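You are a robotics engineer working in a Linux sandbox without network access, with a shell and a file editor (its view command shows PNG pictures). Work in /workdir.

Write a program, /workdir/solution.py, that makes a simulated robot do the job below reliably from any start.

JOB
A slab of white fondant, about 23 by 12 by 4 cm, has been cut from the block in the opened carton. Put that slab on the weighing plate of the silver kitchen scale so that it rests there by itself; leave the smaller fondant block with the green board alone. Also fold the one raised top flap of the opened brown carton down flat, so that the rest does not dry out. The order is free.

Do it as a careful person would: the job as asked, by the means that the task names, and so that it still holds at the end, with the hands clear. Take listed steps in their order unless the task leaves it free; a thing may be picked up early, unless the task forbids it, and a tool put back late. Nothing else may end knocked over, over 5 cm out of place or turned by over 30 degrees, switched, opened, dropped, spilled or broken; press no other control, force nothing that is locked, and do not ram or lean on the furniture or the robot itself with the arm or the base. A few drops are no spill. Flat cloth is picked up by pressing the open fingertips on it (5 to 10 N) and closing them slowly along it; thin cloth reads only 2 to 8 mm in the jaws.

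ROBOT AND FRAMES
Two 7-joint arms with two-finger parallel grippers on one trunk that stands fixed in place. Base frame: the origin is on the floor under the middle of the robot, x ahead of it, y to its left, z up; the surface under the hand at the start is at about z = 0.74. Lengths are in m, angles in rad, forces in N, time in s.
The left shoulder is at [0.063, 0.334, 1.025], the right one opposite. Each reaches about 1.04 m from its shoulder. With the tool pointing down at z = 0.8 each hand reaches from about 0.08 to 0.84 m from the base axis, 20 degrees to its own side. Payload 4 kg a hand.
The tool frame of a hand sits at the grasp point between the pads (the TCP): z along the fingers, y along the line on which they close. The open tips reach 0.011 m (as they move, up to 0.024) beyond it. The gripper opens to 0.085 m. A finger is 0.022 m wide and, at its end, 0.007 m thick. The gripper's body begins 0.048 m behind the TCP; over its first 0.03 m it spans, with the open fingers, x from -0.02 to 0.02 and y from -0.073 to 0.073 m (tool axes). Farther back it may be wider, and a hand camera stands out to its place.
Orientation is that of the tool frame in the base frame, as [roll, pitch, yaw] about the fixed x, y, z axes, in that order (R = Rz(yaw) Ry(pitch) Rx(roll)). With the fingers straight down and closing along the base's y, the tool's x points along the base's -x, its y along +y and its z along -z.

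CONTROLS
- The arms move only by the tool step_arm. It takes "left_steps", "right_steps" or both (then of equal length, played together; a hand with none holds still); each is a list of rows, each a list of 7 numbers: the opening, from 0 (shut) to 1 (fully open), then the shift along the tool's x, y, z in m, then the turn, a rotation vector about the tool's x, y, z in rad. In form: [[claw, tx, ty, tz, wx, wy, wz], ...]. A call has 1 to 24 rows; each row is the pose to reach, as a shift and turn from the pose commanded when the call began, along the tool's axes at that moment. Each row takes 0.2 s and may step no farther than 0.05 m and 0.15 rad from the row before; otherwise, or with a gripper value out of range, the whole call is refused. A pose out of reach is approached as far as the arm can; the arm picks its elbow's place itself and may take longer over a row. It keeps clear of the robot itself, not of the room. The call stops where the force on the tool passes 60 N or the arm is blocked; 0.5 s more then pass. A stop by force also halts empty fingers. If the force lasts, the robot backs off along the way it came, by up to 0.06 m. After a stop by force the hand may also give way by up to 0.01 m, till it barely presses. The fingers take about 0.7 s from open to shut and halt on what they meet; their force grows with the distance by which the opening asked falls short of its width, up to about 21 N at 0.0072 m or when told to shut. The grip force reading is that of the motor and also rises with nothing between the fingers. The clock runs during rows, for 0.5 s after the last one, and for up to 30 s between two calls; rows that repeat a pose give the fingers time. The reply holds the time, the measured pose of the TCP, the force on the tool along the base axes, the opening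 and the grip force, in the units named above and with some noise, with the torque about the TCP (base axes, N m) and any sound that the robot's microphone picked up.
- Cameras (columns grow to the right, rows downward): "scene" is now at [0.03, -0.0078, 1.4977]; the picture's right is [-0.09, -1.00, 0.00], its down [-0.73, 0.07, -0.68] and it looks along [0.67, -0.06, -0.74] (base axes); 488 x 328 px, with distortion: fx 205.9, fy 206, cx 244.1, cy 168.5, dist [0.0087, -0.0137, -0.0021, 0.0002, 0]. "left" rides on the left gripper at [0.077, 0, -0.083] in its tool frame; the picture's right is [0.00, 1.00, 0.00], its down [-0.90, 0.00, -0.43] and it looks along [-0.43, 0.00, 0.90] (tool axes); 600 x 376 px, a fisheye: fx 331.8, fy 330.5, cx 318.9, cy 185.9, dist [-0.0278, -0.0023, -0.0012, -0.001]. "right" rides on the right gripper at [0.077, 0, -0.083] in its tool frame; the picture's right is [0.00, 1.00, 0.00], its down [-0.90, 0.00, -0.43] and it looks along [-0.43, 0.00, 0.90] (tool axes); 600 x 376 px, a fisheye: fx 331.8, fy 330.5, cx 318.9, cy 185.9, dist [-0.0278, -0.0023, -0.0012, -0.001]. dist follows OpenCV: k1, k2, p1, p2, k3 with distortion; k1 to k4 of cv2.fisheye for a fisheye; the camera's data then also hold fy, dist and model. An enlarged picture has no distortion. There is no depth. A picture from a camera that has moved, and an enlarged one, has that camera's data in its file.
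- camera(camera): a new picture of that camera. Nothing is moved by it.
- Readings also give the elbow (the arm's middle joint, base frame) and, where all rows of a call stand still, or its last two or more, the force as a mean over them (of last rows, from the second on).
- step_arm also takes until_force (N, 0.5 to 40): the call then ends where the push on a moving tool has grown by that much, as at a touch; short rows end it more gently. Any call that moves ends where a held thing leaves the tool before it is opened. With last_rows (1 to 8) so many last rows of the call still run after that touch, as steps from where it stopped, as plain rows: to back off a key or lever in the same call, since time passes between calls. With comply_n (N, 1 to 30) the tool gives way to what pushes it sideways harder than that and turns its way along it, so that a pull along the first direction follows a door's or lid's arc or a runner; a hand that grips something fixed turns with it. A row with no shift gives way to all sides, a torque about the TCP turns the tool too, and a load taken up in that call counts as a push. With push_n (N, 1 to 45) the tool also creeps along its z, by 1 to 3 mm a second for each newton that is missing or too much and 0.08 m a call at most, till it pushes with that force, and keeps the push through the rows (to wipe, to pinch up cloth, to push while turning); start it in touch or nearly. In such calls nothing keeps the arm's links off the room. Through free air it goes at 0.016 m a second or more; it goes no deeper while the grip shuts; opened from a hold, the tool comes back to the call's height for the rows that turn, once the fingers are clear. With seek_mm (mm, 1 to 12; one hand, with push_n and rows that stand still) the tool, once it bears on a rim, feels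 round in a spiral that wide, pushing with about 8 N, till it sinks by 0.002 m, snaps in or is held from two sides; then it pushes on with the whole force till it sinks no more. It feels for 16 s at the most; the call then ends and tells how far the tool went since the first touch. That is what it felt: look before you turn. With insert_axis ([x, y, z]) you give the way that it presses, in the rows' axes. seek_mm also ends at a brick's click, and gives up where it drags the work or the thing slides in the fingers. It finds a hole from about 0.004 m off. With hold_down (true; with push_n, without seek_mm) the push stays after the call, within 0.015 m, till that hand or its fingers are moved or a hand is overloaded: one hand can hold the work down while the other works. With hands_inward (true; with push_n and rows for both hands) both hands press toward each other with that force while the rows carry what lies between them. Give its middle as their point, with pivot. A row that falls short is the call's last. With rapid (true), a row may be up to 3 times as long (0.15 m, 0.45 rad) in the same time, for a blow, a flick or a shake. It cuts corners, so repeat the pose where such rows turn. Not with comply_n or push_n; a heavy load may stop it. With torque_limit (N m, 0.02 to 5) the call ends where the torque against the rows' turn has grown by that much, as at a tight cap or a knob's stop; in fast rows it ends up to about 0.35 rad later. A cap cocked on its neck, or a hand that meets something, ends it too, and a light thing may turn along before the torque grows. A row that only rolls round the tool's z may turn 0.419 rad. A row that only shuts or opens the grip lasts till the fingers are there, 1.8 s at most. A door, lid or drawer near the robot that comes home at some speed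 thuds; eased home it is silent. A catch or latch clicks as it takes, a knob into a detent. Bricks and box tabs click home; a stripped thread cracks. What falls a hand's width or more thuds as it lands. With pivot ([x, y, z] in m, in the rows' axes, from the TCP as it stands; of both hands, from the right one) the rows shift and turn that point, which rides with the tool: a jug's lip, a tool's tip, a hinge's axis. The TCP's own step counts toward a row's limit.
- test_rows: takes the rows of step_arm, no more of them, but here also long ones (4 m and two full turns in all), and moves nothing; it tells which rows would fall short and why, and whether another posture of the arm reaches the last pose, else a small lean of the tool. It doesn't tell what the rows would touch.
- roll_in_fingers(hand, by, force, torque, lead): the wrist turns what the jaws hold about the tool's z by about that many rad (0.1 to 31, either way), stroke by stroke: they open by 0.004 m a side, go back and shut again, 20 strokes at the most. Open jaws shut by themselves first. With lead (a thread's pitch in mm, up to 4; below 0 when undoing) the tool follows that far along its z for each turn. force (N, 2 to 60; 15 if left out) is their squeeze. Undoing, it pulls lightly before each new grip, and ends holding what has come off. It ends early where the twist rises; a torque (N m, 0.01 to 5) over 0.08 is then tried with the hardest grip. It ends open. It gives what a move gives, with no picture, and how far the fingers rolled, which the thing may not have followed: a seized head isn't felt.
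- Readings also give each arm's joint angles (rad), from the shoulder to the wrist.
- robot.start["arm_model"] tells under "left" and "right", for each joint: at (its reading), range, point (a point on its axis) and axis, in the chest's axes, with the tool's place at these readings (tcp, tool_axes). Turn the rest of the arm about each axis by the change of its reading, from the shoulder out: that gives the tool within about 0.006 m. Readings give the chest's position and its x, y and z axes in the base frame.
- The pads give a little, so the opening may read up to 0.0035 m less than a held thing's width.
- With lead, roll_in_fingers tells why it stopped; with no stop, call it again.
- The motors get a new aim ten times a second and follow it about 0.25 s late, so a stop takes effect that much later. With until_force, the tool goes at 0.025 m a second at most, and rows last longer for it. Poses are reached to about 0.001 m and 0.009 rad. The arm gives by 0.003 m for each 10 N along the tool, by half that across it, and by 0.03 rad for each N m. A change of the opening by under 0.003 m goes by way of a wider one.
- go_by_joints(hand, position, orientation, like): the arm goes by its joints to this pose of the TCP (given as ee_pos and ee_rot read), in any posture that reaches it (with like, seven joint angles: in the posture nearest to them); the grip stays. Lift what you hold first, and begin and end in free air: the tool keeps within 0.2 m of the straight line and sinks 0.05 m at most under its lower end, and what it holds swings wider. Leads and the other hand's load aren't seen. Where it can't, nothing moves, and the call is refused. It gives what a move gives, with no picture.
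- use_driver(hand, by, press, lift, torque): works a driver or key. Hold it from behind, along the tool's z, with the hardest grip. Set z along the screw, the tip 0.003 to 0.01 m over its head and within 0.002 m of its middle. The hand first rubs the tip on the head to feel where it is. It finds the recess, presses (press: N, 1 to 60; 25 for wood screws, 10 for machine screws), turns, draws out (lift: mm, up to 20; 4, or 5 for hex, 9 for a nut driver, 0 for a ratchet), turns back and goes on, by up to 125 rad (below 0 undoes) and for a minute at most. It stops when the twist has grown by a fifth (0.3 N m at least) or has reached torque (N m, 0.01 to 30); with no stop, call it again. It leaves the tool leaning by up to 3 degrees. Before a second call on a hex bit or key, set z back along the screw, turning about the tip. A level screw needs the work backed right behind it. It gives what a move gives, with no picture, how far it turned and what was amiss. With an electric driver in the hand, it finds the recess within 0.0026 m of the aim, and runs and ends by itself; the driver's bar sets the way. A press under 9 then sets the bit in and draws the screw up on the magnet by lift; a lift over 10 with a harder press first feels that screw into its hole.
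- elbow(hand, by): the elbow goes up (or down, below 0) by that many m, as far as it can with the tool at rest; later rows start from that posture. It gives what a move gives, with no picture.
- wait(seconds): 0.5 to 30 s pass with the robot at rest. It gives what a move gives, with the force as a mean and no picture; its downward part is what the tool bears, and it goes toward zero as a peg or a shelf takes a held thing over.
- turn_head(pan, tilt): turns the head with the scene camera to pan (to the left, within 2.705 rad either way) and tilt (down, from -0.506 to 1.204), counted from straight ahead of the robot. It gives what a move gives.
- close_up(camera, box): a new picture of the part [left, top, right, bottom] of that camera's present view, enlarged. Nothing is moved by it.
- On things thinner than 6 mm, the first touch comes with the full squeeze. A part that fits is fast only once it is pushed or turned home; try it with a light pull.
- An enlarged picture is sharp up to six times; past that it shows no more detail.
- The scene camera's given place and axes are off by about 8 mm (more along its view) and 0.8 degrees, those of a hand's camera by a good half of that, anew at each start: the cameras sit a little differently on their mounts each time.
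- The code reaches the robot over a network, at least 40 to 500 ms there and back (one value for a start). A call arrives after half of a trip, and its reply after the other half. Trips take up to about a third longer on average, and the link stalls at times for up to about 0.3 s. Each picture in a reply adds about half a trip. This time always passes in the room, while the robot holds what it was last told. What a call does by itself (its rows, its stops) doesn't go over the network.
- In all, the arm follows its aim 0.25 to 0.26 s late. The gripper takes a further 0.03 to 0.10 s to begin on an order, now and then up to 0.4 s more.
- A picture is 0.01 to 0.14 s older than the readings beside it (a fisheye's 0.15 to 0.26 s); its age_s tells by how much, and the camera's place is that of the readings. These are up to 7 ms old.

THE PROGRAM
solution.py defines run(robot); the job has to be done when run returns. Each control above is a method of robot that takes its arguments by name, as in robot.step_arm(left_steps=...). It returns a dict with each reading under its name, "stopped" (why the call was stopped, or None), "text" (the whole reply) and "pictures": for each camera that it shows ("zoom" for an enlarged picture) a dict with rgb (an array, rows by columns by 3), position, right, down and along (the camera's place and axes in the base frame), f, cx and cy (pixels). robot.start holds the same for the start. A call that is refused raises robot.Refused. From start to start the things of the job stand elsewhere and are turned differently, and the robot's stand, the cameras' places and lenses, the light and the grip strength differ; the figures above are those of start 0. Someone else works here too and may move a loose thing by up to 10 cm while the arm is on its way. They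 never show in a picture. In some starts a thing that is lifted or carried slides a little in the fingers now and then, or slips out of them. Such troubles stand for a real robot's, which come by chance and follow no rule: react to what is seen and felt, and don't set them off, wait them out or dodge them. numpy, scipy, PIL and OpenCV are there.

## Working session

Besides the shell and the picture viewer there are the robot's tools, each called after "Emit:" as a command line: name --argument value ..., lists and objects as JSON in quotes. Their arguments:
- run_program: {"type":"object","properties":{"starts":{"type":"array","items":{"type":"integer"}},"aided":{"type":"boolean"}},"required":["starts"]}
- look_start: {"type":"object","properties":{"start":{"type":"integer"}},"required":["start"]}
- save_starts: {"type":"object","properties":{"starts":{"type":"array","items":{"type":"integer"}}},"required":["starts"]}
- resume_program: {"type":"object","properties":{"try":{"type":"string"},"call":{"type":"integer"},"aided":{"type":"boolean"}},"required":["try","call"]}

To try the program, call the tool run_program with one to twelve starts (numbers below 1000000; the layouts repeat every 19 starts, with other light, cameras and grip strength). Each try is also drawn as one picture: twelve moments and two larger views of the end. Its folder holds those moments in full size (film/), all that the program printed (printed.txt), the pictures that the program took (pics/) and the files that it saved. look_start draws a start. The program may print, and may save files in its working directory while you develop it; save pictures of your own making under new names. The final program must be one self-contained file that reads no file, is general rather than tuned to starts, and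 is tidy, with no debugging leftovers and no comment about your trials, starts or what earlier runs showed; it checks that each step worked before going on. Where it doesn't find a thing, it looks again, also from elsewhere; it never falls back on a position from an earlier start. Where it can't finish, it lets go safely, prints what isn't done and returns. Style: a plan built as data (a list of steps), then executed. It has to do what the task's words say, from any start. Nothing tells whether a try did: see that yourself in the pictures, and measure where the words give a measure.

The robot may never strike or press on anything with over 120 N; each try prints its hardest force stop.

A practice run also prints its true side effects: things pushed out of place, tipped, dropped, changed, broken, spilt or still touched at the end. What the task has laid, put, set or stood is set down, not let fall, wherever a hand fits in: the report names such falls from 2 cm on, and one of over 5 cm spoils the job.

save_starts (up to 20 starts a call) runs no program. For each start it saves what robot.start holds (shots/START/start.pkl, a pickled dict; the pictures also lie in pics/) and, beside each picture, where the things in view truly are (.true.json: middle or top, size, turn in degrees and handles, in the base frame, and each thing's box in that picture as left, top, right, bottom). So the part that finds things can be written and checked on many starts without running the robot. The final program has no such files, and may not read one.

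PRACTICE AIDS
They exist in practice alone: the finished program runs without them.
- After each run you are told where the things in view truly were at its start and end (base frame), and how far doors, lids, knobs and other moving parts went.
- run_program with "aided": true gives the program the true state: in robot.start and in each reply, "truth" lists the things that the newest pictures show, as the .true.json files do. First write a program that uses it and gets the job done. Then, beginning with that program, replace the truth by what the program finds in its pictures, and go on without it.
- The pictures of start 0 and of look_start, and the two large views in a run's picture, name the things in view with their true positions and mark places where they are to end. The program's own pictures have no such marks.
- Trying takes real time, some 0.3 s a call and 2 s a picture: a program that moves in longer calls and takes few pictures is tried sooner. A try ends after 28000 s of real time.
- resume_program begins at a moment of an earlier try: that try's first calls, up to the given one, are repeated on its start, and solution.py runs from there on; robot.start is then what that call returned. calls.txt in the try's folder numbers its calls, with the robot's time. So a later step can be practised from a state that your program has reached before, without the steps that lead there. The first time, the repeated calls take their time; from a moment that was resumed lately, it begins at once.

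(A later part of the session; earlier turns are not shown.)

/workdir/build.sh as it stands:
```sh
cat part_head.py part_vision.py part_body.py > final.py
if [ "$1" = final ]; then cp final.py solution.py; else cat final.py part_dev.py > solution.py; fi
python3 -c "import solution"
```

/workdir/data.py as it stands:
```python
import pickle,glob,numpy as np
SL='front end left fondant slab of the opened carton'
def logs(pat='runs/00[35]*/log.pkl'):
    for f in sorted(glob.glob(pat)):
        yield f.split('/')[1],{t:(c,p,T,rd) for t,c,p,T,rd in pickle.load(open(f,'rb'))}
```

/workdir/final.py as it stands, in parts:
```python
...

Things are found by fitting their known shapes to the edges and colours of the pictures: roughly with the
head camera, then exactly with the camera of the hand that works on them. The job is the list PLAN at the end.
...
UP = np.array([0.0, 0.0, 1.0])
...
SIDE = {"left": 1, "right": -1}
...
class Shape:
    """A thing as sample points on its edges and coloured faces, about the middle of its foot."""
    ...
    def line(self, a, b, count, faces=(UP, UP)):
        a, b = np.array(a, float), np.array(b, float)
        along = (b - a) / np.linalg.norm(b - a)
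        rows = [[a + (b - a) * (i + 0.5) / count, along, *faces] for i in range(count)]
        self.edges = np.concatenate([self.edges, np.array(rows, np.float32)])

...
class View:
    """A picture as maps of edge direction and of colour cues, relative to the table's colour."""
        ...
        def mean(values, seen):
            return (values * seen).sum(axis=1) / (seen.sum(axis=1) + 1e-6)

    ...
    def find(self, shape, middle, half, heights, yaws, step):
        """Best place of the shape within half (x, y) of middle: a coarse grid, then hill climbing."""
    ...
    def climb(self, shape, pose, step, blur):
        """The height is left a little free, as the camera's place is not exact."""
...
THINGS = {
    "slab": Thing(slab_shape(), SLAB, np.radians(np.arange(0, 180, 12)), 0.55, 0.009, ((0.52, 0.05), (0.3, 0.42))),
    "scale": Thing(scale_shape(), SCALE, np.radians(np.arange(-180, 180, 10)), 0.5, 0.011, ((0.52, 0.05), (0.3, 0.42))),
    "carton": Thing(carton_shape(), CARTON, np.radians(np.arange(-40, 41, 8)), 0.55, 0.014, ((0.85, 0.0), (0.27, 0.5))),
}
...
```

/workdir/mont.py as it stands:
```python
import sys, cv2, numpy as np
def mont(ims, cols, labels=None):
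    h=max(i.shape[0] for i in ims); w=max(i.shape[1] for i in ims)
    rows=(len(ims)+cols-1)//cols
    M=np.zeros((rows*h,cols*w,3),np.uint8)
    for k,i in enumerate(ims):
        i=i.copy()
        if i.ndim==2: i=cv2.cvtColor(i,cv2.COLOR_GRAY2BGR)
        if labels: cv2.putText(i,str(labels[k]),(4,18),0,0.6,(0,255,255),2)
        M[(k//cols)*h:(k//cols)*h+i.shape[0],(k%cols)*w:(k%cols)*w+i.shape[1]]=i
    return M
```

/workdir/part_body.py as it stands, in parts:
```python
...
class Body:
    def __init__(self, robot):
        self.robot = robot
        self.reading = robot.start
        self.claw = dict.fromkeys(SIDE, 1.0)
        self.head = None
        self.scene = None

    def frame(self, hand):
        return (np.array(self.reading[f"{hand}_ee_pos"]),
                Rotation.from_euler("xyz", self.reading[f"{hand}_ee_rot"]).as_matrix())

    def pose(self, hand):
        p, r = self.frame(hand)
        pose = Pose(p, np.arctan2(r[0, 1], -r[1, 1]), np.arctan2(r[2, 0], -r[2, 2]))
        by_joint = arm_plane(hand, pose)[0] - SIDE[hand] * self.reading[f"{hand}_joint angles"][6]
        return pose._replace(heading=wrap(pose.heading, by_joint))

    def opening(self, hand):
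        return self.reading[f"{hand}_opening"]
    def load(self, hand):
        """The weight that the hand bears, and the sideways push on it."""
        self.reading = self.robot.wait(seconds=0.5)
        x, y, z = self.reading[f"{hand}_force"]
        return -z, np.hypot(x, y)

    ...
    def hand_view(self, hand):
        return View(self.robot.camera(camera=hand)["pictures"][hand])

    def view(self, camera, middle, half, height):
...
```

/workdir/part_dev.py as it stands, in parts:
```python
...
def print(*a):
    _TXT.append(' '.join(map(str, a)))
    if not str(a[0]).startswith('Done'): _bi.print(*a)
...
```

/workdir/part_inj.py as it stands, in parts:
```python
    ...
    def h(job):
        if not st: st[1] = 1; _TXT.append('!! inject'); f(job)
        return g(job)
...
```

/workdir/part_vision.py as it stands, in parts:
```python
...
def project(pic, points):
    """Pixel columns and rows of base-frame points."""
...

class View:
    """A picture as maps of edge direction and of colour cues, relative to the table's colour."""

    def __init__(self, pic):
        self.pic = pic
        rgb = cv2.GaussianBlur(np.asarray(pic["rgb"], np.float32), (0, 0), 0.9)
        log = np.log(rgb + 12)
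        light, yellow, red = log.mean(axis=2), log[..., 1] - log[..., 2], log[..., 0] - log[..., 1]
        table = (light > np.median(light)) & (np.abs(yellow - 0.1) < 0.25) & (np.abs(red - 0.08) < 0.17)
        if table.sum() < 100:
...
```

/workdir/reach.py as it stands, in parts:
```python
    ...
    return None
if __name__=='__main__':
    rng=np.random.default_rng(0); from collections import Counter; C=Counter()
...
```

View /workdir/runs/011_start197/film.png

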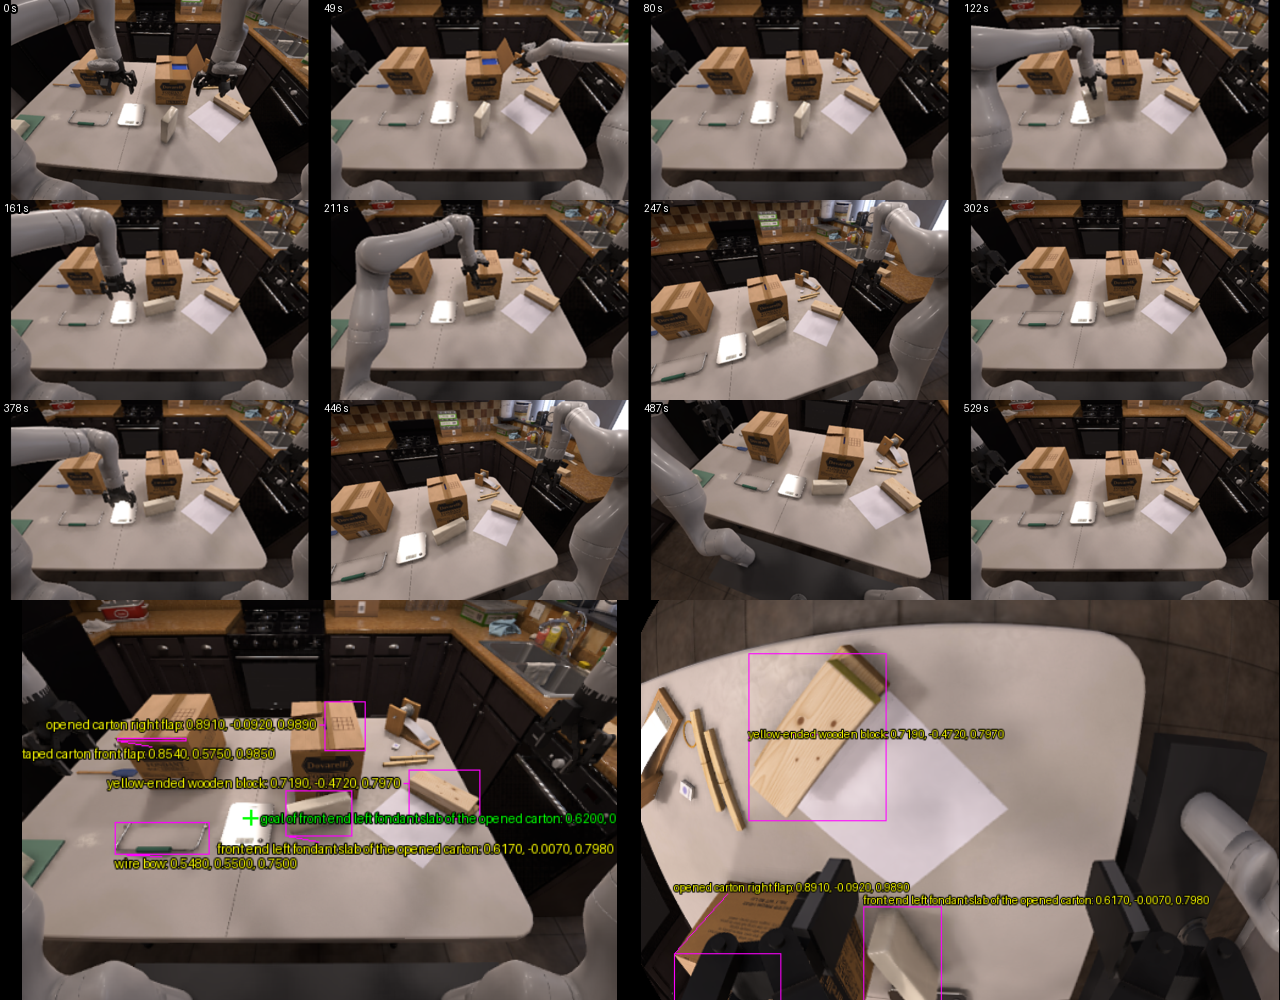

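```bash
cd /workdir && cat > hov.py <<'E'
import glob,pickle,re,numpy as np
from data import SL
def hovers(pats=('runs/007*','runs/010*','runs/011*')):
    """hand-camera looks at slab/scale with the jaws open: (run, hand, name, pic, tcp, truth, fit)"""
    for d in sorted(sum(map(glob.glob,pats),[])):
        if d.endswith('197'): continue
        L={t:(c,p,T) for t,c,p,T,_ in pickle.load(open(d+'/log.pkl','rb')) if c in('left','right')}
        lines=open(d+'/log.txt').read().split('\n'); st=''
        for i,l in enumerate(lines):
            m=re.match(r' *\d+ (step|wait) . t[0-9.]+ \[([^\]]*)\]',l)
            if m: pos=np.array(eval(m[2]))
            if l.startswith('=='): st=l
            m=re.match(r'    fit (slab|scale) (left|right) \[([^\]]*)\]',l)
            if m and st.startswith('== look_at'):
                c,p,T=L[lines[i-1].split()[0]]
                t=np.array(T[SL]['centre'][:2]) if m[1]=='slab' else np.array(T['kitchen scale pan']['top'][:2])-(0.018,0)
                yield d[5:],c,m[1],p,pos,t,np.array(m[3].split(),float)
E
python3 - <<'E'
import sys; sys.path.insert(0,'/workdir')
from hov import *
import cv2, final as F
from mont import mont
H=list(hovers()); ims=[];lab=[]
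print({k:(v if k!='rgb' else v.shape) for k,v in H[0][3].items()})
for r,c,n,p,pos,t,fit in H:
    if r in('011_start193','010_start113','010_start119') and n=='scale':
        im=cv2.resize(np.clip((p['rgb'][200:,60:580,::-1]/255.)**0.6*255,0,255).astype(np.uint8),None,fx=2.4,fy=2.4,interpolation=cv2.INTER_CUBIC)
        y=np.array(p['right']); a=np.array(p['along']); d=np.array(p['down']); x=-0.43*a-0.9*d; z=0.9*a-0.43*d; x/=np.linalg.norm(x); z/=np.linalg.norm(z)
        for s in(-1,1):
            for q in [[(0.011,s*.0425,-0.026),(0.011,s*.0425,0.011),(-0.011,s*.0425,0.011)],[(0.011,s*.0425,0.011),(0.011,s*.0495,0.011),(0.011,s*.0495,-0.026)]]:
                u,v=F.project(p,pos+np.array(q)@np.array([x,y,z])); cv2.polylines(im,[np.int32(np.c_[(u-60+.5)*2.4,(v-200+.5)*2.4])],False,(0,0,255),1)
        ims.append(im); lab.append(r+c)
cv2.imwrite('view/a.png',mont(ims[:1]+ims[1:2]+ims[-1:],1,lab))
E
```

```text
{'position': array([0.383 , 0.2739, 1.1116]), 'right': array([ 1.    , -0.0013, -0.0011]), 'down': array([-7.000e-04, -9.033e-01,  4.289e-01]), 'along': array([-0.0016, -0.429 , -0.9033]), 'f': 331.8, 'cx': 318.9, 'cy': 185.9, 'fy': 330.5, 'dist': array([-0.0278, -0.0023, -0.0012, -0.001 ]), 'model': 'fisheye', 'age_s': 0.225, 'rgb': (376, 600, 3)}
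```

View /workdir/view/a.png

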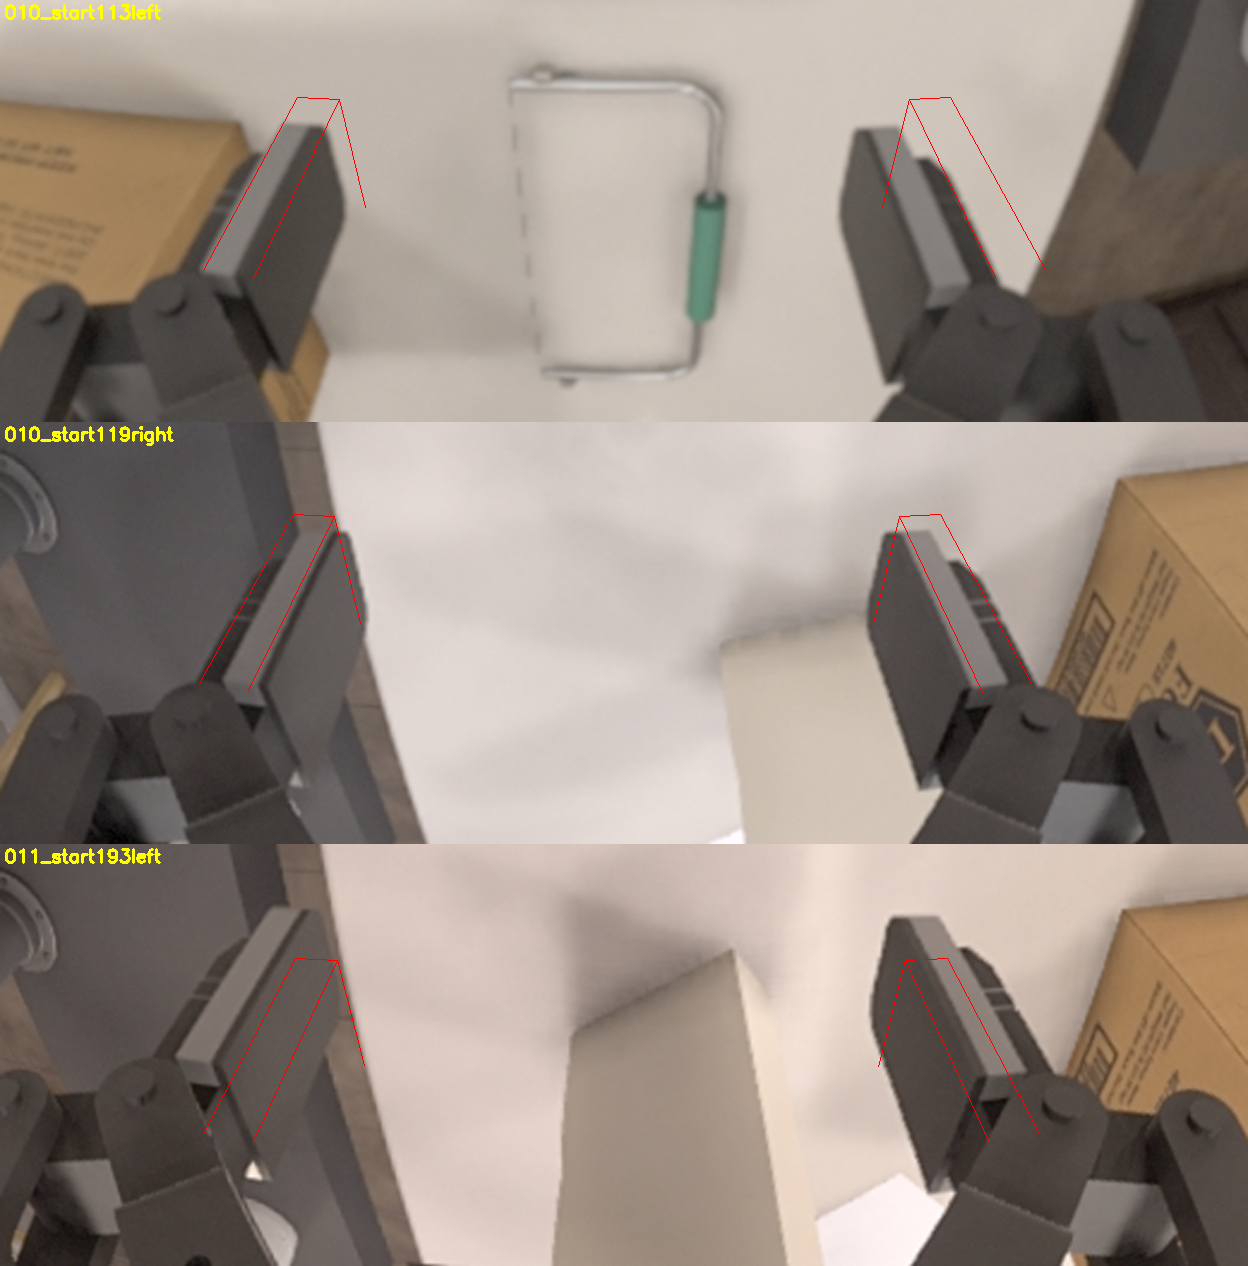

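```bash
cd /workdir && cat > ev6.py <<'E'
from hov import *
import final as F, sys, pickle
from scipy.spatial.transform import Rotation
M=[]
for i in range(19):
    s=pickle.load(open(f'shots/{i}/start.pkl','rb'))
    for h in('left','right'):
        r=Rotation.from_euler('xyz',s[h+'_ee_rot']).as_matrix(); p=s['pictures'][h]
        M.append(np.r_[r.T@(p['position']-np.array(s[h+'_ee_pos'])),r.T@p['right'],r.T@p['along']])
M=np.array(M); print(M.mean(0).round(4),M.std(0).round(4))
al=M.mean(0)[6:]; al/=np.linalg.norm(al); C=np.array([[0,1,0],np.cross(al,[0,1,0]),al])
def pads():
    sh=F.Shape(); A=(F.UP,-F.UP)
    for s in(-1,1):
        y,o=s*0.0425,s*0.0505
        for a,b,n in[((.011,y,-.024),(.011,y,.011),8),((.011,o,-.024),(.011,o,.011),8),((.011,y,.011),(.011,o,.011),8),((.011,y,.011),(-.011,y,.011),8),((-.011,y,.011),(-.011,y,-.024),10),((.011,y,-.0265),(.011,o,-.0265),4)]: sh.line(a,b,n,A)
    return sh
sh=pads(); E=[]
for run,c,n,p,pos,t,fit in hovers():
    r=np.array([p['right'],p['down'],p['along']]).T@C
    q=dict(p,position=M.mean(0)[:3],right=C[0],down=C[1],along=C[2])
    pl=F.View(q).find(sh,(0,0),(0.016,0.016),np.arange(-0.016,0.017,0.002),[0.0],0.002)
    d=np.r_[pl.xy,pl.z]
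    th=F.THINGS[n]; p2=dict(p,position=p['position']-r@d)
    f2=F.View(p2).find(th.shape,t,(0.03,0.03),[0.74],th.yaws,th.step)
    e1=r.T@np.r_[fit-t,0]*1e3; e2=r.T@np.r_[f2.xy-t,f2.z-0.74]*1e3
    E.append((n=='slab',*e1[:2],*e2))
    if len(sys.argv)>1: print(run,c,n,'pads',(d*1e3).round(1),f'{np.degrees(pl.yaw):.1f} s{pl.score:.2f}','before',e1[:2].round(1),'after',e2.round(1))
E=np.array(E,float)
for k in(1,0): e=E[E[:,0]==k,1:]; print('slab' if k else 'scale',len(e),'mean',e.mean(0).round(1),'std',e.std(0).round(1),'max',np.abs(e).max(0).round(1))
E
python3 ev6.py v | awk 'NR<=26 || /mean/'
```

```text
[ 7.690e-02 -0.000e+00 -8.250e-02 -6.000e-04  1.000e+00 -3.000e-04
 -4.304e-01  0.000e+00  9.026e-01] [0.0006 0.0005 0.0003 0.0011 0.     0.0008 0.0008 0.0009 0.0004]
007_start100 right scale pads [-3.8  4.  -5.5] -0.2 s0.44 before [ 3.2 -1.5] after [ 7.1 -5.9 -4.8]
007_start100 right slab pads [  0.9   0.1 -11.9] -0.7 s0.40 before [ 3.1 -1.7] after [ 2.9 -0.8  7.4]
007_start101 left scale pads [-2.4  3.9 -1. ] 0.5 s0.41 before [-1.3  6. ] after [1.2 1.8 4.1]
007_start101 left slab pads [-2.4  3.8 -1.1] 0.4 s0.42 before [-0.6  0.6] after [ 1.6 -2.7  7.4]
007_start102 left scale pads [ 8.9 -3.5 -6.9] -0.0 s0.50 before [ 9.1 -2.2] after [-0.3  1.1  4.1]
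007_start102 left slab pads [ 7.5 -4.6 -8.6] 0.1 s0.40 before [ 9.3 -5.9] after [ 1.9 -0.8  7.3]
007_start103 left scale pads [-2.8 -1.2 -2.8] 0.3 s0.41 before [-1.4 -2.9] after [ 1.6 -1.1  1.4]
007_start103 left slab pads [-6.8  1.5  3.1] 0.5 s0.38 before [-3.   0.5] after [3.5 0.1 2.8]
007_start104 right scale pads [-1.4  0.6  3. ] 0.5 s0.41 before [3.3 2.1] after [3.9 1.7 2.7]
007_start104 right slab pads [-1.4  0.6  3. ] 0.5 s0.42 before [ 2.8 -0.8] after [ 2.5 -1.5  7.3]
007_start105 left scale pads [1.8 3.  2.6] 1.2 s0.47 before [6.9 2.6] after [ 5.3 -0.1  0.7]
007_start105 left slab pads [0.6 3.1 2.1] 0.1 s0.39 before [2.1 3.6] after [1.5 0.7 3.9]
007_start106 right slab pads [ 1.4  1.  -0.1] 0.3 s0.44 before [0.1 2.6] after [-0.7  1.5  3.4]
007_start106 left scale pads [ 2.6 -6.   1.9] -0.1 s0.40 before [ 4.5 -7.3] after [ 1.8 -1.   0.1]
007_start106 left slab pads [ 0.  -5.8  1.4] -0.1 s0.36 before [ 1.8 -5.2] after [1.5 0.7 2.2]
007_start107 left scale pads [-1.4 -2.5 -1.6] 0.3 s0.45 before [ 2.1 -3. ] after [ 3.  -0.2  5.4]
007_start107 left slab pads [-1.4 -3.6 -1.1] 0.6 s0.46 before [ 3.6 -4.8] after [ 3.6 -0.3  6.4]
007_start108 left scale pads [ -1.8 -11.9   7. ] 0.1 s0.42 before [  2.3 -10. ] after [ 3.6  1.1 -2.2]
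007_start108 left slab pads [ 2.8 -7.8 -0.1] -0.2 s0.42 before [  5.8 -11. ] after [ 1.7 -3.2  8.9]
007_start109 right scale pads [-4.6  2.  10.2] -1.7 s0.43 before [2.5 0.9] after [ 7.1 -1.2 -4.1]
007_start109 right slab pads [-0.1  0.   5.4] 0.0 s0.50 before [ 1.3 -0.1] after [ 1.7 -0.2  2.4]
007_start110 right scale pads [ 3.9  0.  -0.1] 0.2 s0.43 before [11.9  3.2] after [ 9.2  3.  -3.2]
007_start110 right slab pads [-0.6  3.6  6.7] 0.2 s0.41 before [5.4 3. ] after [ 3.1 -0.3 -0.1]
007_start111 left scale pads [-5.8  3.1  4. ] 0.2 s0.48 before [-4.3  3.5] after [1.6 0.3 0.7]
slab 38 mean [ 0.9 -1.8  2.5 -0.6  4.1] std [5.1 3.  3.2 1.9 3.1] max [10.6 11.  10.1  6.2 10.2]
scale 34 mean [ 2.1 -1.6  2.8 -0.   1.3] std [4.9 3.4 2.7 2.  3. ] max [11.9 10.   9.2  5.9  5.5]
```

```bash
cd /workdir && cat > ev7.py <<'E'
from hov import *
import final as F, sys, itertools
al=np.array([-0.4304,0,0.9026]); al/=np.linalg.norm(al); C=np.array([[0,1,0],np.cross(al,[0,1,0]),al]); POS=np.array([0.0769,0,-0.0825])
H=list(hovers()); V=[F.View(dict(h[3],position=POS,right=C[0],down=C[1],along=C[2])) for h in H]
def pads(P):
    yi,ym,yo,xf,xb,zt,zb=P; sh=F.Shape(); A=(F.UP,-F.UP)
    for s in(-1,1):
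        i,m,o=s*yi,s*ym,s*yo
        for a,b,n in[((xf,m,zb),(xf,m,zt),8),((xf,o,zb),(xf,o,zt),8),((xf,m,zt),(xf,o,zt),6),((xf,i,zt),(xb,i,zt),8),((xb,i,zt),(xb,i,zb),10),((xf,m,zb),(xf,o,zb),4)]: sh.line(a,b,n,A)
    return sh
def fitall(P,idx,start=None):
    sh=pads(P)
    if start is None: return [V[i].find(sh,(0,0),(0.016,0.016),np.arange(-0.016,0.017,0.002),[0.0],0.002) for i in idx]
    return [V[i].climb(sh,np.r_[s.xy,s.z,s.yaw],0.001,1.5) for i,s in zip(idx,start)]
if __name__=='__main__':
    P=np.array([0.0425,0.044,0.050,0.011,-0.011,0.011,-0.0265]); idx=range(0,len(H),3)
    for it in range(4):
        S=fitall(P,idx); best=np.mean([s.score for s in S]); print(it,(P*1e3).round(2),round(best,3),flush=True)
        for k in(1,2,4,6,0):
            for d in np.array([-1.2,1.2,-0.5,0.5,-0.2,0.2])*1e-3:
                Q=P.copy(); Q[k]+=d; S2=fitall(Q,idx,S); sc=np.mean([s.score for s in S2])
                if sc>best: best,P,S=sc,Q,S2
    print((P*1e3).round(2),best)
E
time python3 ev7.py
```

```text
0 [ 42.5  44.   50.   11.  -11.   11.  -26.5] 0.468
1 [ 42.5  44.7  50.2  11.   -9.1  11.  -24.6] 0.697
2 [ 42.5  44.9  50.4  11.   -8.8  11.  -24.3] 0.728
3 [ 42.5  45.1  50.6  11.   -8.5  11.  -24.3] 0.743
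[ 42.5  45.3  50.8  11.   -8.2  11.  -24.3] 0.7507871482458169
real	1m9.228s
user	1m16.078s
sys	0m3.231s
```

```bash
cd /workdir && cat > ev8.py <<'E'
from ev7 import *
P=np.array(eval(sys.argv[1]))*1e-3
S=fitall(P,range(len(H))); E=[]
for (run,c,n,p,pos,t,fit),pl in zip(H,S):
    r=np.array([p['right'],p['down'],p['along']]).T@C
    d=np.r_[pl.xy,pl.z]; th=F.THINGS[n]; p2=dict(p,position=p['position']-r@d)
    f2=F.View(p2).find(th.shape,t,(0.03,0.03),[0.74],th.yaws,th.step)
    e1=r.T@np.r_[fit-t,0]*1e3; e2=r.T@np.r_[f2.xy-t,f2.z-0.74]*1e3
    E.append((n=='slab',*e1[:2],*e2,*(d*1e3),pl.score))
    if len(sys.argv)>2 and (pl.score<0.6 or np.abs(e2[:2]-np.array(eval(sys.argv[2]))).max()>4): print(run,c,n,'pads',(d*1e3).round(1),f'{np.degrees(pl.yaw):.1f} s{pl.score:.2f}','before',e1[:2].round(1),'after',e2.round(1))
E=np.array(E,float)
for k in(1,0): e=E[E[:,0]==k,1:]; print('slab' if k else 'scale',len(e),'mean',e.mean(0).round(1),'std',e.std(0).round(1),'minscore',e[:,-1].min())
E
python3 ev8.py "[42.5,45.3,50.8,11,-8.2,11,-24.3]" "[2,0]"
```

```text
007_start105 left scale pads [-0.4  2.6  3.5] -0.4 s0.73 before [6.9 2.6] after [10.   0.   1.4]
007_start107 left slab pads [-2.8 -3.3  0.4] 0.1 s0.80 before [ 3.6 -4.8] after [ 9.  -4.2  2.2]
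010_start122 left slab pads [-5.2 -2.9 -2.5] 1.0 s0.71 before [-8.5 -1.2] after [-3.1  1.7  3.9]
010_start123 right scale pads [-3.1  0.1  8.4] -0.0 s0.73 before [ 5.2 -4.3] after [ 7.8 -4.4 -4.1]
011_start190 left slab pads [-2.6 -3.5 -6.8] 0.7 s0.71 before [-5.9 -0.9] after [-4.4  3.  10.2]
slab 38 mean [ 0.9 -1.8  2.1 -0.4  4.9 -1.5 -1.4 -0.2  0.7] std [5.1 3.  2.4 1.8 2.5 3.7 2.8 4.2 0. ] minscore 0.6376956800571336
scale 34 mean [ 2.1 -1.6  3.  -0.1  1.6 -1.3 -1.5 -0.   0.8] std [4.9 3.4 2.1 1.5 1.9 3.7 2.8 4.2 0. ] minscore 0.6821963861095537
```

```bash
cd /workdir && python3 - <<'E'
def rep(a,b,n=1):
    global s
    assert s.count(a)==n,(a,s.count(a))
    s=s.replace(a,b)
s=open('part_vision.py').read()
rep('''class View:
''','''def pads_shape():
    """The edges of the open fingers' pads that a hand's camera sees, in the tool frame."""
    shape = Shape()
    front, back, tip, root = 0.009, -0.0102, 0.011, -0.0243
    for face, seam, outside in np.outer((-1, 1), (0.0425, 0.0453, 0.0508)):
        for a, b, count in (((front, seam, root), (front, seam, tip), 8),
                            ((front, outside, root), (front, outside, tip), 8),
                            ((front, seam, tip), (front, outside, tip), 6),
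                            ((front, seam, root), (front, outside, root), 4),
                            ((front, face, tip), (back, face, tip), 8),
                            ((back, face, tip), (back, face, root), 10)):
            shape.line(a, b, count, (UP, -UP))
    return shape


class View:
''')
open('part_vision.py','w').write(s)
s=open('part_body.py').read()
rep('''        self.scene = None

''','''        self.scene = None
        self.mount_error = {hand: self.sight_pads(hand) for hand in SIDE}

    def sight_pads(self, hand):
        """How far off its true place the hand's camera sees a pad; it sees everything else as far off."""
        pic = self.reading["pictures"][hand]
        p, r = self.frame(hand)
        in_tool = {axis: r.T @ pic[axis] for axis in ("right", "down", "along")}
        view = View({**pic, **in_tool, "position": r.T @ (pic["position"] - p)})
        pads = view.find(pads_shape(), (0.0, 0.0), (0.016, 0.016), np.arange(-0.016, 0.017, 0.002), [0.0], 0.002)
        return np.append(pads.xy, pads.z) if pads.score > 0.55 else np.zeros(3)

''')
rep('''        return View(self.robot.camera(camera=hand)["pictures"][hand])
''','''        pic = self.robot.camera(camera=hand)["pictures"][hand]
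        return View({**pic, "position": pic["position"] - self.frame(hand)[1] @ self.mount_error[hand]})
''')
open('part_body.py','w').write(s)
E
sh build.sh; ls runs/010_start113/pics | head -4; cat > ev9.py <<'E'
from hov import *
import final as F, json, cv2, types
al=np.array([-0.4304,0,0.9026]); al/=np.linalg.norm(al); C=np.array([[0,1,0],np.cross(al,[0,1,0]),al]); POS=np.array([0.0769,0,-0.0825])
sc=[]; find=F.View.find
def f2(s,*a):
    r=find(s,*a); sc.append(r.score); return r
F.View.find=f2
for i in range(19):
    s=pickle.load(open(f'shots/{i}/start.pkl','rb')); b=F.Body(types.SimpleNamespace(start=s))
print(np.sort(sc).round(2))
E
python3 ev9.py; head -c 400 runs/010_start113/pics/*left.json | head -30
```

```text
000_left.json
000_left.png
000_right.json
000_right.png
[0.64 0.69 0.69 0.69 0.69 0.7  0.7  0.71 0.72 0.72 0.72 0.72 0.72 0.72
 0.72 0.73 0.73 0.73 0.73 0.73 0.73 0.73 0.73 0.73 0.74 0.74 0.74 0.74
 0.74 0.75 0.75 0.75 0.75 0.76 0.76 0.76 0.77 0.77]
==> runs/010_start113/pics/000_left.json <==
{"position": [0.2845, 0.1069, 1.2621], "right": [-0.0005, 1.0, -0.0014], "down": [0.9012, 0.0011, 0.4334], "along": [0.4334, -0.001, -0.9012], "f": 331.8, "cx": 318.9, "cy": 185.9, "fy": 330.5, "dist": [-0.0278, -0.0023, -0.0012, -0.001], "model": "fisheye", "age_s": 0.189}
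==> runs/010_start113/pics/036_left.json <==
{"position": [0.5533, 0.1197, 1.1112], "right": [-1.0, -0.0037, -0.0017], "down": [-0.0039, 0.9042, 0.4271], "along": [-0.0, 0.4271, -0.9042], "f": 331.8, "cx": 318.9, "cy": 185.9, "fy": 330.5, "dist": [-0.0278, -0.0023, -0.0012, -0.001], "model": "fisheye", "age_s": 0.179}
==> runs/010_start113/pics/039_left.json <==
{"position": [0.3839, -0.1293, 1.0889], "right": [-0.7886, 0.6149, -0.0022], "down": [0.5539, 0.712, 0.4315], "along": [0.2669, 0.3391, -0.9021], "f": 331.8, "cx": 318.9, "cy": 185.9, "fy": 330.5, "dist": [-0.0278, -0.0023, -0.0012, -0.001], "model": "fisheye", "age_s": 0.176}
==> runs/010_start113/pics/041_left.json <==
{"position": [0.3772, -0.1247, 1.0231], "right": [-0.7842, 0.6205, -0.0011], "down": [0.5595, 0.7078, 0.4311], "along": [0.2682, 0.3374, -0.9023], "f": 331.8, "cx": 318.9, "cy": 185.9, "fy": 330.5, "dist": [-0.0278, -0.0023, -0.0012, -0.001], "model": "fisheye", "age_s": 0.179}
==> runs/010_start113/pics/044_left.json <==
{"position": [0.3768, -0.1243, 1.0241], "right": [-0.7818, 0.6235, 0.0028], "down": [0.5641, 0.7055, 0.4291], "along": [0.2655, 0.3371, -0.9032], "f": 331.8, "cx": 318.9, "cy": 185.9, "fy": 330.5, "dist": [-0.0278, -0.0023, -0.0012, -0.001], "model": "fisheye", "age_s": 0.184}
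==> runs/010_start113/pics/047_left.json <==
{"position": [0.3777, -0.125, 1.0577], "right": [-0.7845, 0.6201, -0.0079], "down": [0.5572, 0.7106, 0.4297], "along": [0.2721, 0.3326, -0.9029], "f": 331.8, "cx": 318.9, "cy": 185.9, "fy": 330.5, "dist": [-0.0278, -0.0023, -0.0012, -0.001], "model": "fisheye", "age_s": 0.194}
==> runs/010_start113/pics/052_left.json <==
{"position": [0.4639, -0.0022, 1.0607], "right": [-0.9464, 0.323, -0.0053], "down": [0.2895, 0.8551, 0.4299], "along": [0.1433, 0.4054, -0.9029], "f": 331.8, "cx": 318.9, "cy": 185.9, "fy": 330.5, "dist": [-0.0278, -0.0023, -0.0012, -0.001], "model": "fisheye", "age_s": 0.198}
==> runs/010_start113/pics/057_left.json <==
{"position": [0.5528, 0.1287, 1.0605], "right": [-1.0, -0.0002, 0.0027], "down": [0.001, 0.9027, 0.4302], "along": [-0.0026, 0.4302, -0.9027], "f": 331.8, "cx": 318.9, "cy": 185.9, "fy": 330.5, "dist": [-0.0278, -0.0023, -0.0012, -0.001], "model": "fisheye", "age_s": 0.185}
```

```bash
cd /workdir && ls && cat build.sh && wc -l part_*.py && cat part_head.py part_vision.py
```

```text
aided1.py
aided2.py
build.sh
data.py
ev.py
ev2.py
ev3.py
ev4.py
ev5.py
ev6.py
ev7.py
ev8.py
ev9.py
final.py
hov.py
lg.sh
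mont.py
part_body.py
part_body_v1.py
part_dev.py
part_head.py
part_inj.py
part_vision.py
pics
reach.py
runs
shots
show.py
solution.py
start0
summ.py
view
vis.py
cat part_head.py part_vision.py part_body.py > final.py
if [ "$1" = final ]; then cp final.py solution.py; else cat final.py part_dev.py > solution.py; fi
python3 -c "import solution"
  574 part_body.py
  514 part_body_v1.py
   53 part_dev.py
   51 part_head.py
   65 part_inj.py
  234 part_vision.py
 1491 total
"""Fold the carton's raised flap flat and stand the fondant slab on the kitchen scale.

Things are found by fitting their known shapes to the edges and colours of the pictures: roughly with the
head camera, then exactly with the camera of the hand that works on them. The job is the list PLAN at the end.
"""
from collections import namedtuple
from itertools import combinations, product

import cv2
import numpy as np
from scipy.spatial.transform import Rotation

UP = np.array([0.0, 0.0, 1.0])

# The things (m, N). Parts are given about the middle of their thing's foot.
TABLE_Z = 0.74
SLAB = np.array([0.114, 0.042, 0.226])
SLAB_WEIGHT = 15.9
SCALE = np.array([0.200, 0.170, 0.018])
PLATE = np.array([0.018, 0.0, SCALE[2]])
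CARTON = np.array([0.322, 0.247, 0.247])
HINGE = np.array([0.0, -0.1215, CARTON[2]])
FLAP_WIDTH = 0.118
LINER = np.array([(x, y, CARTON[2]) for x in (-0.015, 0.015) for y in (-0.02, -0.05, -0.08)])

# The robot (m, N m).
SIDE = {"left": 1, "right": -1}
SHOULDER = {hand: np.array([0.063, 0.334 * side, 1.025]) for hand, side in SIDE.items()}
UPPER_ARM, FOREARM, WRIST_TO_TCP = 0.421, 0.314, 0.31
SHOULDER_MOMENT = 35.0
TIPS_BELOW_TCP = 0.024

# Handling (m). ON_SCALE and OFF_SCALE bound the distances from the scale's edge at which the slab would tip.
HOVER = 0.07
CARRY_Z = TABLE_Z + SCALE[2] + 0.018
MOST_SLIDE = 0.018
ON_SCALE, OFF_SCALE = -0.06, 0.08

Place = namedtuple("Place", "xy z yaw score")
Pose = namedtuple("Pose", "p heading lean")
Leg = namedtuple("Leg", "hand grasp release on_scale")
Thing = namedtuple("Thing", "shape size yaws least_score step area")
Step = namedtuple("Step", "goal act done tries")


class Trouble(Exception):
    """A step did not work out; the plan may try it again."""


# ---------------------------------------------------------------- seeing

def ramp(value, low, high):
    return np.clip((value - low) / (high - low), 0.0, 1.0)


def project(pic, points):
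    """Pixel columns and rows of base-frame points."""
    d = np.asarray(points, np.float32) - np.asarray(pic["position"], np.float32)
    x, y, z = (d @ np.asarray(pic[axis], np.float32) for axis in ("right", "down", "along"))
    k = [float(c) for c in pic.get("dist", np.zeros(5))]
    if pic.get("model") == "fisheye":
        r = np.hypot(x, y) + 1e-9
        t = np.minimum(np.arctan2(r, z), 1.4)
        t2 = t * t
        s = t * (1 + t2 * (k[0] + t2 * (k[1] + t2 * (k[2] + t2 * k[3])))) / r
        x, y = x * s, y * s
    else:
        x, y = x / np.maximum(z, 1e-3), y / np.maximum(z, 1e-3)
        r2 = np.minimum(x * x + y * y, 2.5)
        s = 1 + r2 * (k[0] + r2 * (k[1] + r2 * k[4]))
        x, y = (x * s + 2 * k[2] * x * y + k[3] * (r2 + 2 * x * x),
                y * s + 2 * k[3] * x * y + k[2] * (r2 + 2 * y * y))
    return float(pic["f"]) * x + float(pic["cx"]), float(pic.get("fy", pic["f"])) * y + float(pic["cy"])


class Shape:
    """A thing as sample points on its edges and coloured faces, about the middle of its foot."""

    def __init__(self):
        self.edges = np.zeros((0, 4, 3), np.float32)
        self.patches = []

    def line(self, a, b, count, faces=(UP, UP)):
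        a, b = np.array(a, float), np.array(b, float)
        along = (b - a) / np.linalg.norm(b - a)
        rows = [[a + (b - a) * (i + 0.5) / count, along, *faces] for i in range(count)]
        self.edges = np.concatenate([self.edges, np.array(rows, np.float32)])

    def outline(self, corners, spacing):
        for a, b in zip(corners, np.roll(corners, 1, axis=0)):
            self.line(a, b, max(1, round(np.linalg.norm(np.subtract(a, b)) / spacing)))

    def box(self, size, counts):
        middle, axes = UP * size[2] / 2, np.eye(3)
        for i, j in combinations(range(3), 2):
            k = 3 - i - j
            for a, b in product((-1, 1), repeat=2):
                faces = (a * axes[i], b * axes[j])
                mid = middle + (faces[0] + faces[1]) * size / 2
                self.line(mid - axes[k] * size / 2, mid + axes[k] * size / 2, counts[k], faces)

    def patch(self, cue, weight, points, normals=UP):
        points = np.array(points, np.float32).reshape(-1, 3)
        self.patches.append((cue, weight, points, np.broadcast_to(normals, points.shape).astype(np.float32)))

    def walls(self, cue, weight, size):
        points, normals = [], []
        for n in np.array([[1, 0, 0], [-1, 0, 0], [0, 1, 0], [0, -1, 0]]):
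            for side, height in product((-0.3, 0.3), (0.2, 0.5, 0.8)):
                points.append((n / 2 + side * np.cross(UP, n) + height * UP) * size)
                normals.append(n)
        self.patch(cue, weight, points, np.array(normals))


def grid(xs, ys, z):
    return [(x, y, z) for x in xs for y in ys]


def rectangle(x0, x1, y0, y1, z):
    return np.array([(x0, y0, z), (x1, y0, z), (x1, y1, z), (x0, y1, z)])


def slab_shape():
    shape = Shape()
    shape.box(SLAB, (7, 4, 7))
    shape.walls("fondant", 0.3, SLAB)
    shape.patch("white", 0.3, grid(np.linspace(-0.4, 0.4, 5) * SLAB[0], (-0.3 * SLAB[1], 0.3 * SLAB[1]), SLAB[2]))
    return shape


def slab_top_shape():
    """The two long edges of the slab's top, as far as a hand's camera sees them in front of the jaws."""
    shape = Shape()
    xs, y, z = np.linspace(0.012, 0.046, 10), SLAB[1] / 2, SLAB[2]
    for side in (-y, y):
        shape.line((xs[0], side, z), (xs[-1], side, z), 30)
    shape.patch("white", 0.3, grid(xs, (0.001 - y, y - 0.001), z))
    shape.patch("white", -0.3, grid(xs, (-0.001 - y, y + 0.001), z))
    return shape


def scale_shape():
    """The display and the tare button are on the scale's -x side."""
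    shape = Shape()
    (x, y), z, r = SCALE[:2] / 2, SCALE[2], 0.017
    shape.outline(np.array([(x - r, y, z), (x, y - r, z), (x, r - y, z), (x - r, -y, z),
                            (r - x, -y, z), (-x, r - y, z), (-x, y - r, z), (r - x, y, z)]), 0.02)
    shape.outline(rectangle(-0.0865, -0.063, -0.03, 0.03, z), 0.015)
    ring = np.array([(np.cos(a), np.sin(a), 0) for a in np.arange(8) * np.pi / 4])
    shape.outline([-0.076, -0.054, z] + 0.0095 * ring, 0.01)
    shape.patch("dark", 0.15, [-0.076, -0.054, z] + 0.006 * ring[::2])
    shape.patch("green", 0.15, grid((-0.08, -0.07), (-0.024, 0.024), z))
    shape.patch("coloured", -0.4, grid((-0.04, 0.02, 0.07), (-0.05, 0.0, 0.05), z))
    return shape


def flap_shape(angle):
    """The three free edges of the flap, opened by this angle."""
    half = np.array([CARTON[0] / 2 - 0.002, 0.0, 0.0])
    tip = HINGE + FLAP_WIDTH * np.array([0.0, np.cos(angle), np.sin(angle)])
    shape = Shape()
    for a, b, count in ((HINGE - half, tip - half, 6), (tip - half, tip + half, 10), (tip + half, HINGE + half, 6)):
        shape.line(a, b, count, (UP, -UP))
    return shape


def carton_shape():
    shape = Shape()
    shape.box(CARTON, (8, 8, 6))
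    shape.walls("card", 0.2, CARTON)
    shape.patch("card", 0.2, grid((-0.14, -0.09, 0.09, 0.14), (-0.09, -0.03, 0.03, 0.09), CARTON[2]))
    shape.patch("blue", 0.2, LINER)
    return shape


def pads_shape():
    """The edges of the open fingers' pads that a hand's camera sees, in the tool frame."""
    shape = Shape()
    front, back, tip, root = 0.009, -0.0102, 0.011, -0.0243
    for face, seam, outside in np.outer((-1, 1), (0.0425, 0.0453, 0.0508)):
        for a, b, count in (((front, seam, root), (front, seam, tip), 8),
                            ((front, outside, root), (front, outside, tip), 8),
                            ((front, seam, tip), (front, outside, tip), 6),
                            ((front, seam, root), (front, outside, root), 4),
                            ((front, face, tip), (back, face, tip), 8),
                            ((back, face, tip), (back, face, root), 10)):
            shape.line(a, b, count, (UP, -UP))
    return shape


class View:
    """A picture as maps of edge direction and of colour cues, relative to the table's colour."""

    def __init__(self, pic):
        self.pic = pic
        rgb = cv2.GaussianBlur(np.asarray(pic["rgb"], np.float32), (0, 0), 0.9)
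        log = np.log(rgb + 12)
        light, yellow, red = log.mean(axis=2), log[..., 1] - log[..., 2], log[..., 0] - log[..., 1]
        table = (light > np.median(light)) & (np.abs(yellow - 0.1) < 0.25) & (np.abs(red - 0.08) < 0.17)
        if table.sum() < 100:
            table[:] = True
        light, yellow, red = (m - np.median(m[table]) for m in (light, yellow, red))
        tensor = np.zeros((3, *light.shape), np.float32)
        for channel in (light, 3 * yellow, 3 * red):
            gx, gy = (cv2.Scharr(channel, cv2.CV_32F, *d) / 32 for d in ((1, 0), (0, 1)))
            tensor += (gx * gx - gy * gy, 2 * gx * gy, gx * gx + gy * gy)
        peak = cv2.dilate(tensor[2], np.ones((3, 3), np.uint8))
        lit = ramp(light, -1.3, -0.9)
        fondant = ramp(yellow - red, 0.02, 0.055) * ramp(red, 0.09, 0.05) * ramp(yellow, 0.28, 0.2) * lit
        self.maps = {
            "edge": np.dstack(tensor[:2] / (peak + 0.018**2)),
            "fondant": fondant,
            "white": np.maximum(fondant, ramp(light, 0.15, 0.3) * ramp(red, 0.06, 0.03)),
            "card": ramp(red, 0.1, 0.16) * ramp(yellow, 0.12, 0.22),
            "blue": ramp(yellow, -0.25, -0.45),
            "green": ramp(red, -0.04, -0.1) * lit,
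            "dark": ramp(light - cv2.GaussianBlur(light, (0, 0), 9), -0.15, -0.45),
            "coloured": ramp(np.hypot(yellow, red), 0.2, 0.3),
        }
        self.blurred = {}

    def sample(self, name, blur, u, v):
        if (name, blur) not in self.blurred:
            image = self.maps[name].astype(np.float32)
            self.blurred[name, blur] = cv2.GaussianBlur(image, (0, 0), blur) if blur else image
        return cv2.remap(self.blurred[name, blur], u, v, cv2.INTER_LINEAR)

    def scores(self, shape, poses, blur=0.0):
        """How well the shape matches at each pose (x, y, z, yaw)."""
        if len(poses) > 4000:
            return np.concatenate([self.scores(shape, poses[i:i + 4000], blur) for i in range(0, len(poses), 4000)])
        poses = np.asarray(poses, np.float32)
        turn = np.zeros((len(poses), 3, 3), np.float32)
        turn[:, 0, 0] = turn[:, 1, 1] = np.cos(poses[:, 3])
        turn[:, 0, 1] = np.sin(poses[:, 3])
        turn[:, 1, 0] = -turn[:, 0, 1]
        turn[:, 2, 2] = 1
        eye = np.einsum("kij,kj->ki", turn, np.asarray(self.pic["position"], np.float32) - poses[:, :3])

        def pixels(points):
            return project(self.pic, points @ turn + poses[:, None, :3])

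        def facing(points, normals):
            return eye @ normals.T > (points * normals).sum(axis=1)

        def mean(values, seen):
            return (values * seen).sum(axis=1) / (seen.sum(axis=1) + 1e-6)

        points, along, face_a, face_b = shape.edges.transpose(1, 0, 2)
        u, v = pixels(points)
        du, dv = np.subtract(pixels(points + 0.002 * along), (u, v))
        edge = self.sample("edge", blur, u, v)
        match = (edge[..., 0] * (dv * dv - du * du) - edge[..., 1] * 2 * du * dv) / (du * du + dv * dv + 1e-6)
        total = mean(match, facing(points, face_a) | facing(points, face_b)) * (1 + 0.5 * blur)
        for cue, weight, points, normals in shape.patches:
            total += weight * mean(self.sample(cue, blur, *pixels(points)), facing(points, normals))
        return total

    def find(self, shape, middle, half, heights, yaws, step):
        """Best place of the shape within half (x, y) of middle: a coarse grid, then hill climbing."""
        xs, ys = (m + np.arange(-h, h + step / 2, step) for m, h in zip(middle, half))
        poses = np.stack(np.meshgrid(xs, ys, heights, yaws, indexing="ij"), axis=-1).reshape(-1, 4)
        reach = np.linalg.norm(np.append(middle, np.mean(heights) + shape.edges[:, 0, 2].max()) - self.pic["position"])
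        blur = round(float(np.clip(0.5 * step * self.pic["f"] / reach, 1, 8)), 1)
        coarse = self.scores(shape, poses, blur)
        found = []
        for _ in range(12):
            best = poses[coarse.argmax()]
            coarse[(np.abs(poses - best) < (2.5 * step, 2.5 * step, 1, 0.3)).all(axis=1)] = -9
            found.append(self.climb(shape, best, step, blur))
        return max(found, key=lambda place: place.score)

    def climb(self, shape, pose, step, blur):
        """The height is left a little free, as the camera's place is not exact."""
        moves = np.array(list(product((0, -1, 1), repeat=4))) * (1, 1, 1, 12)
        z = pose[2]
        for fraction in (0.5, 0.25, 0.125, 0.06):
            for _ in range(8):
                near = pose + moves * step * fraction
                scores = self.scores(shape, near, round(blur * fraction, 1) if fraction > 0.2 else 0.0)
                scores -= 0.03 * ((near[:, 2] - z) / 0.01) ** 2
                pose = near[scores.argmax()]
                if scores.argmax() == 0:
                    break
        return Place(pose[:2], pose[2], pose[3], float(scores.max()))
```

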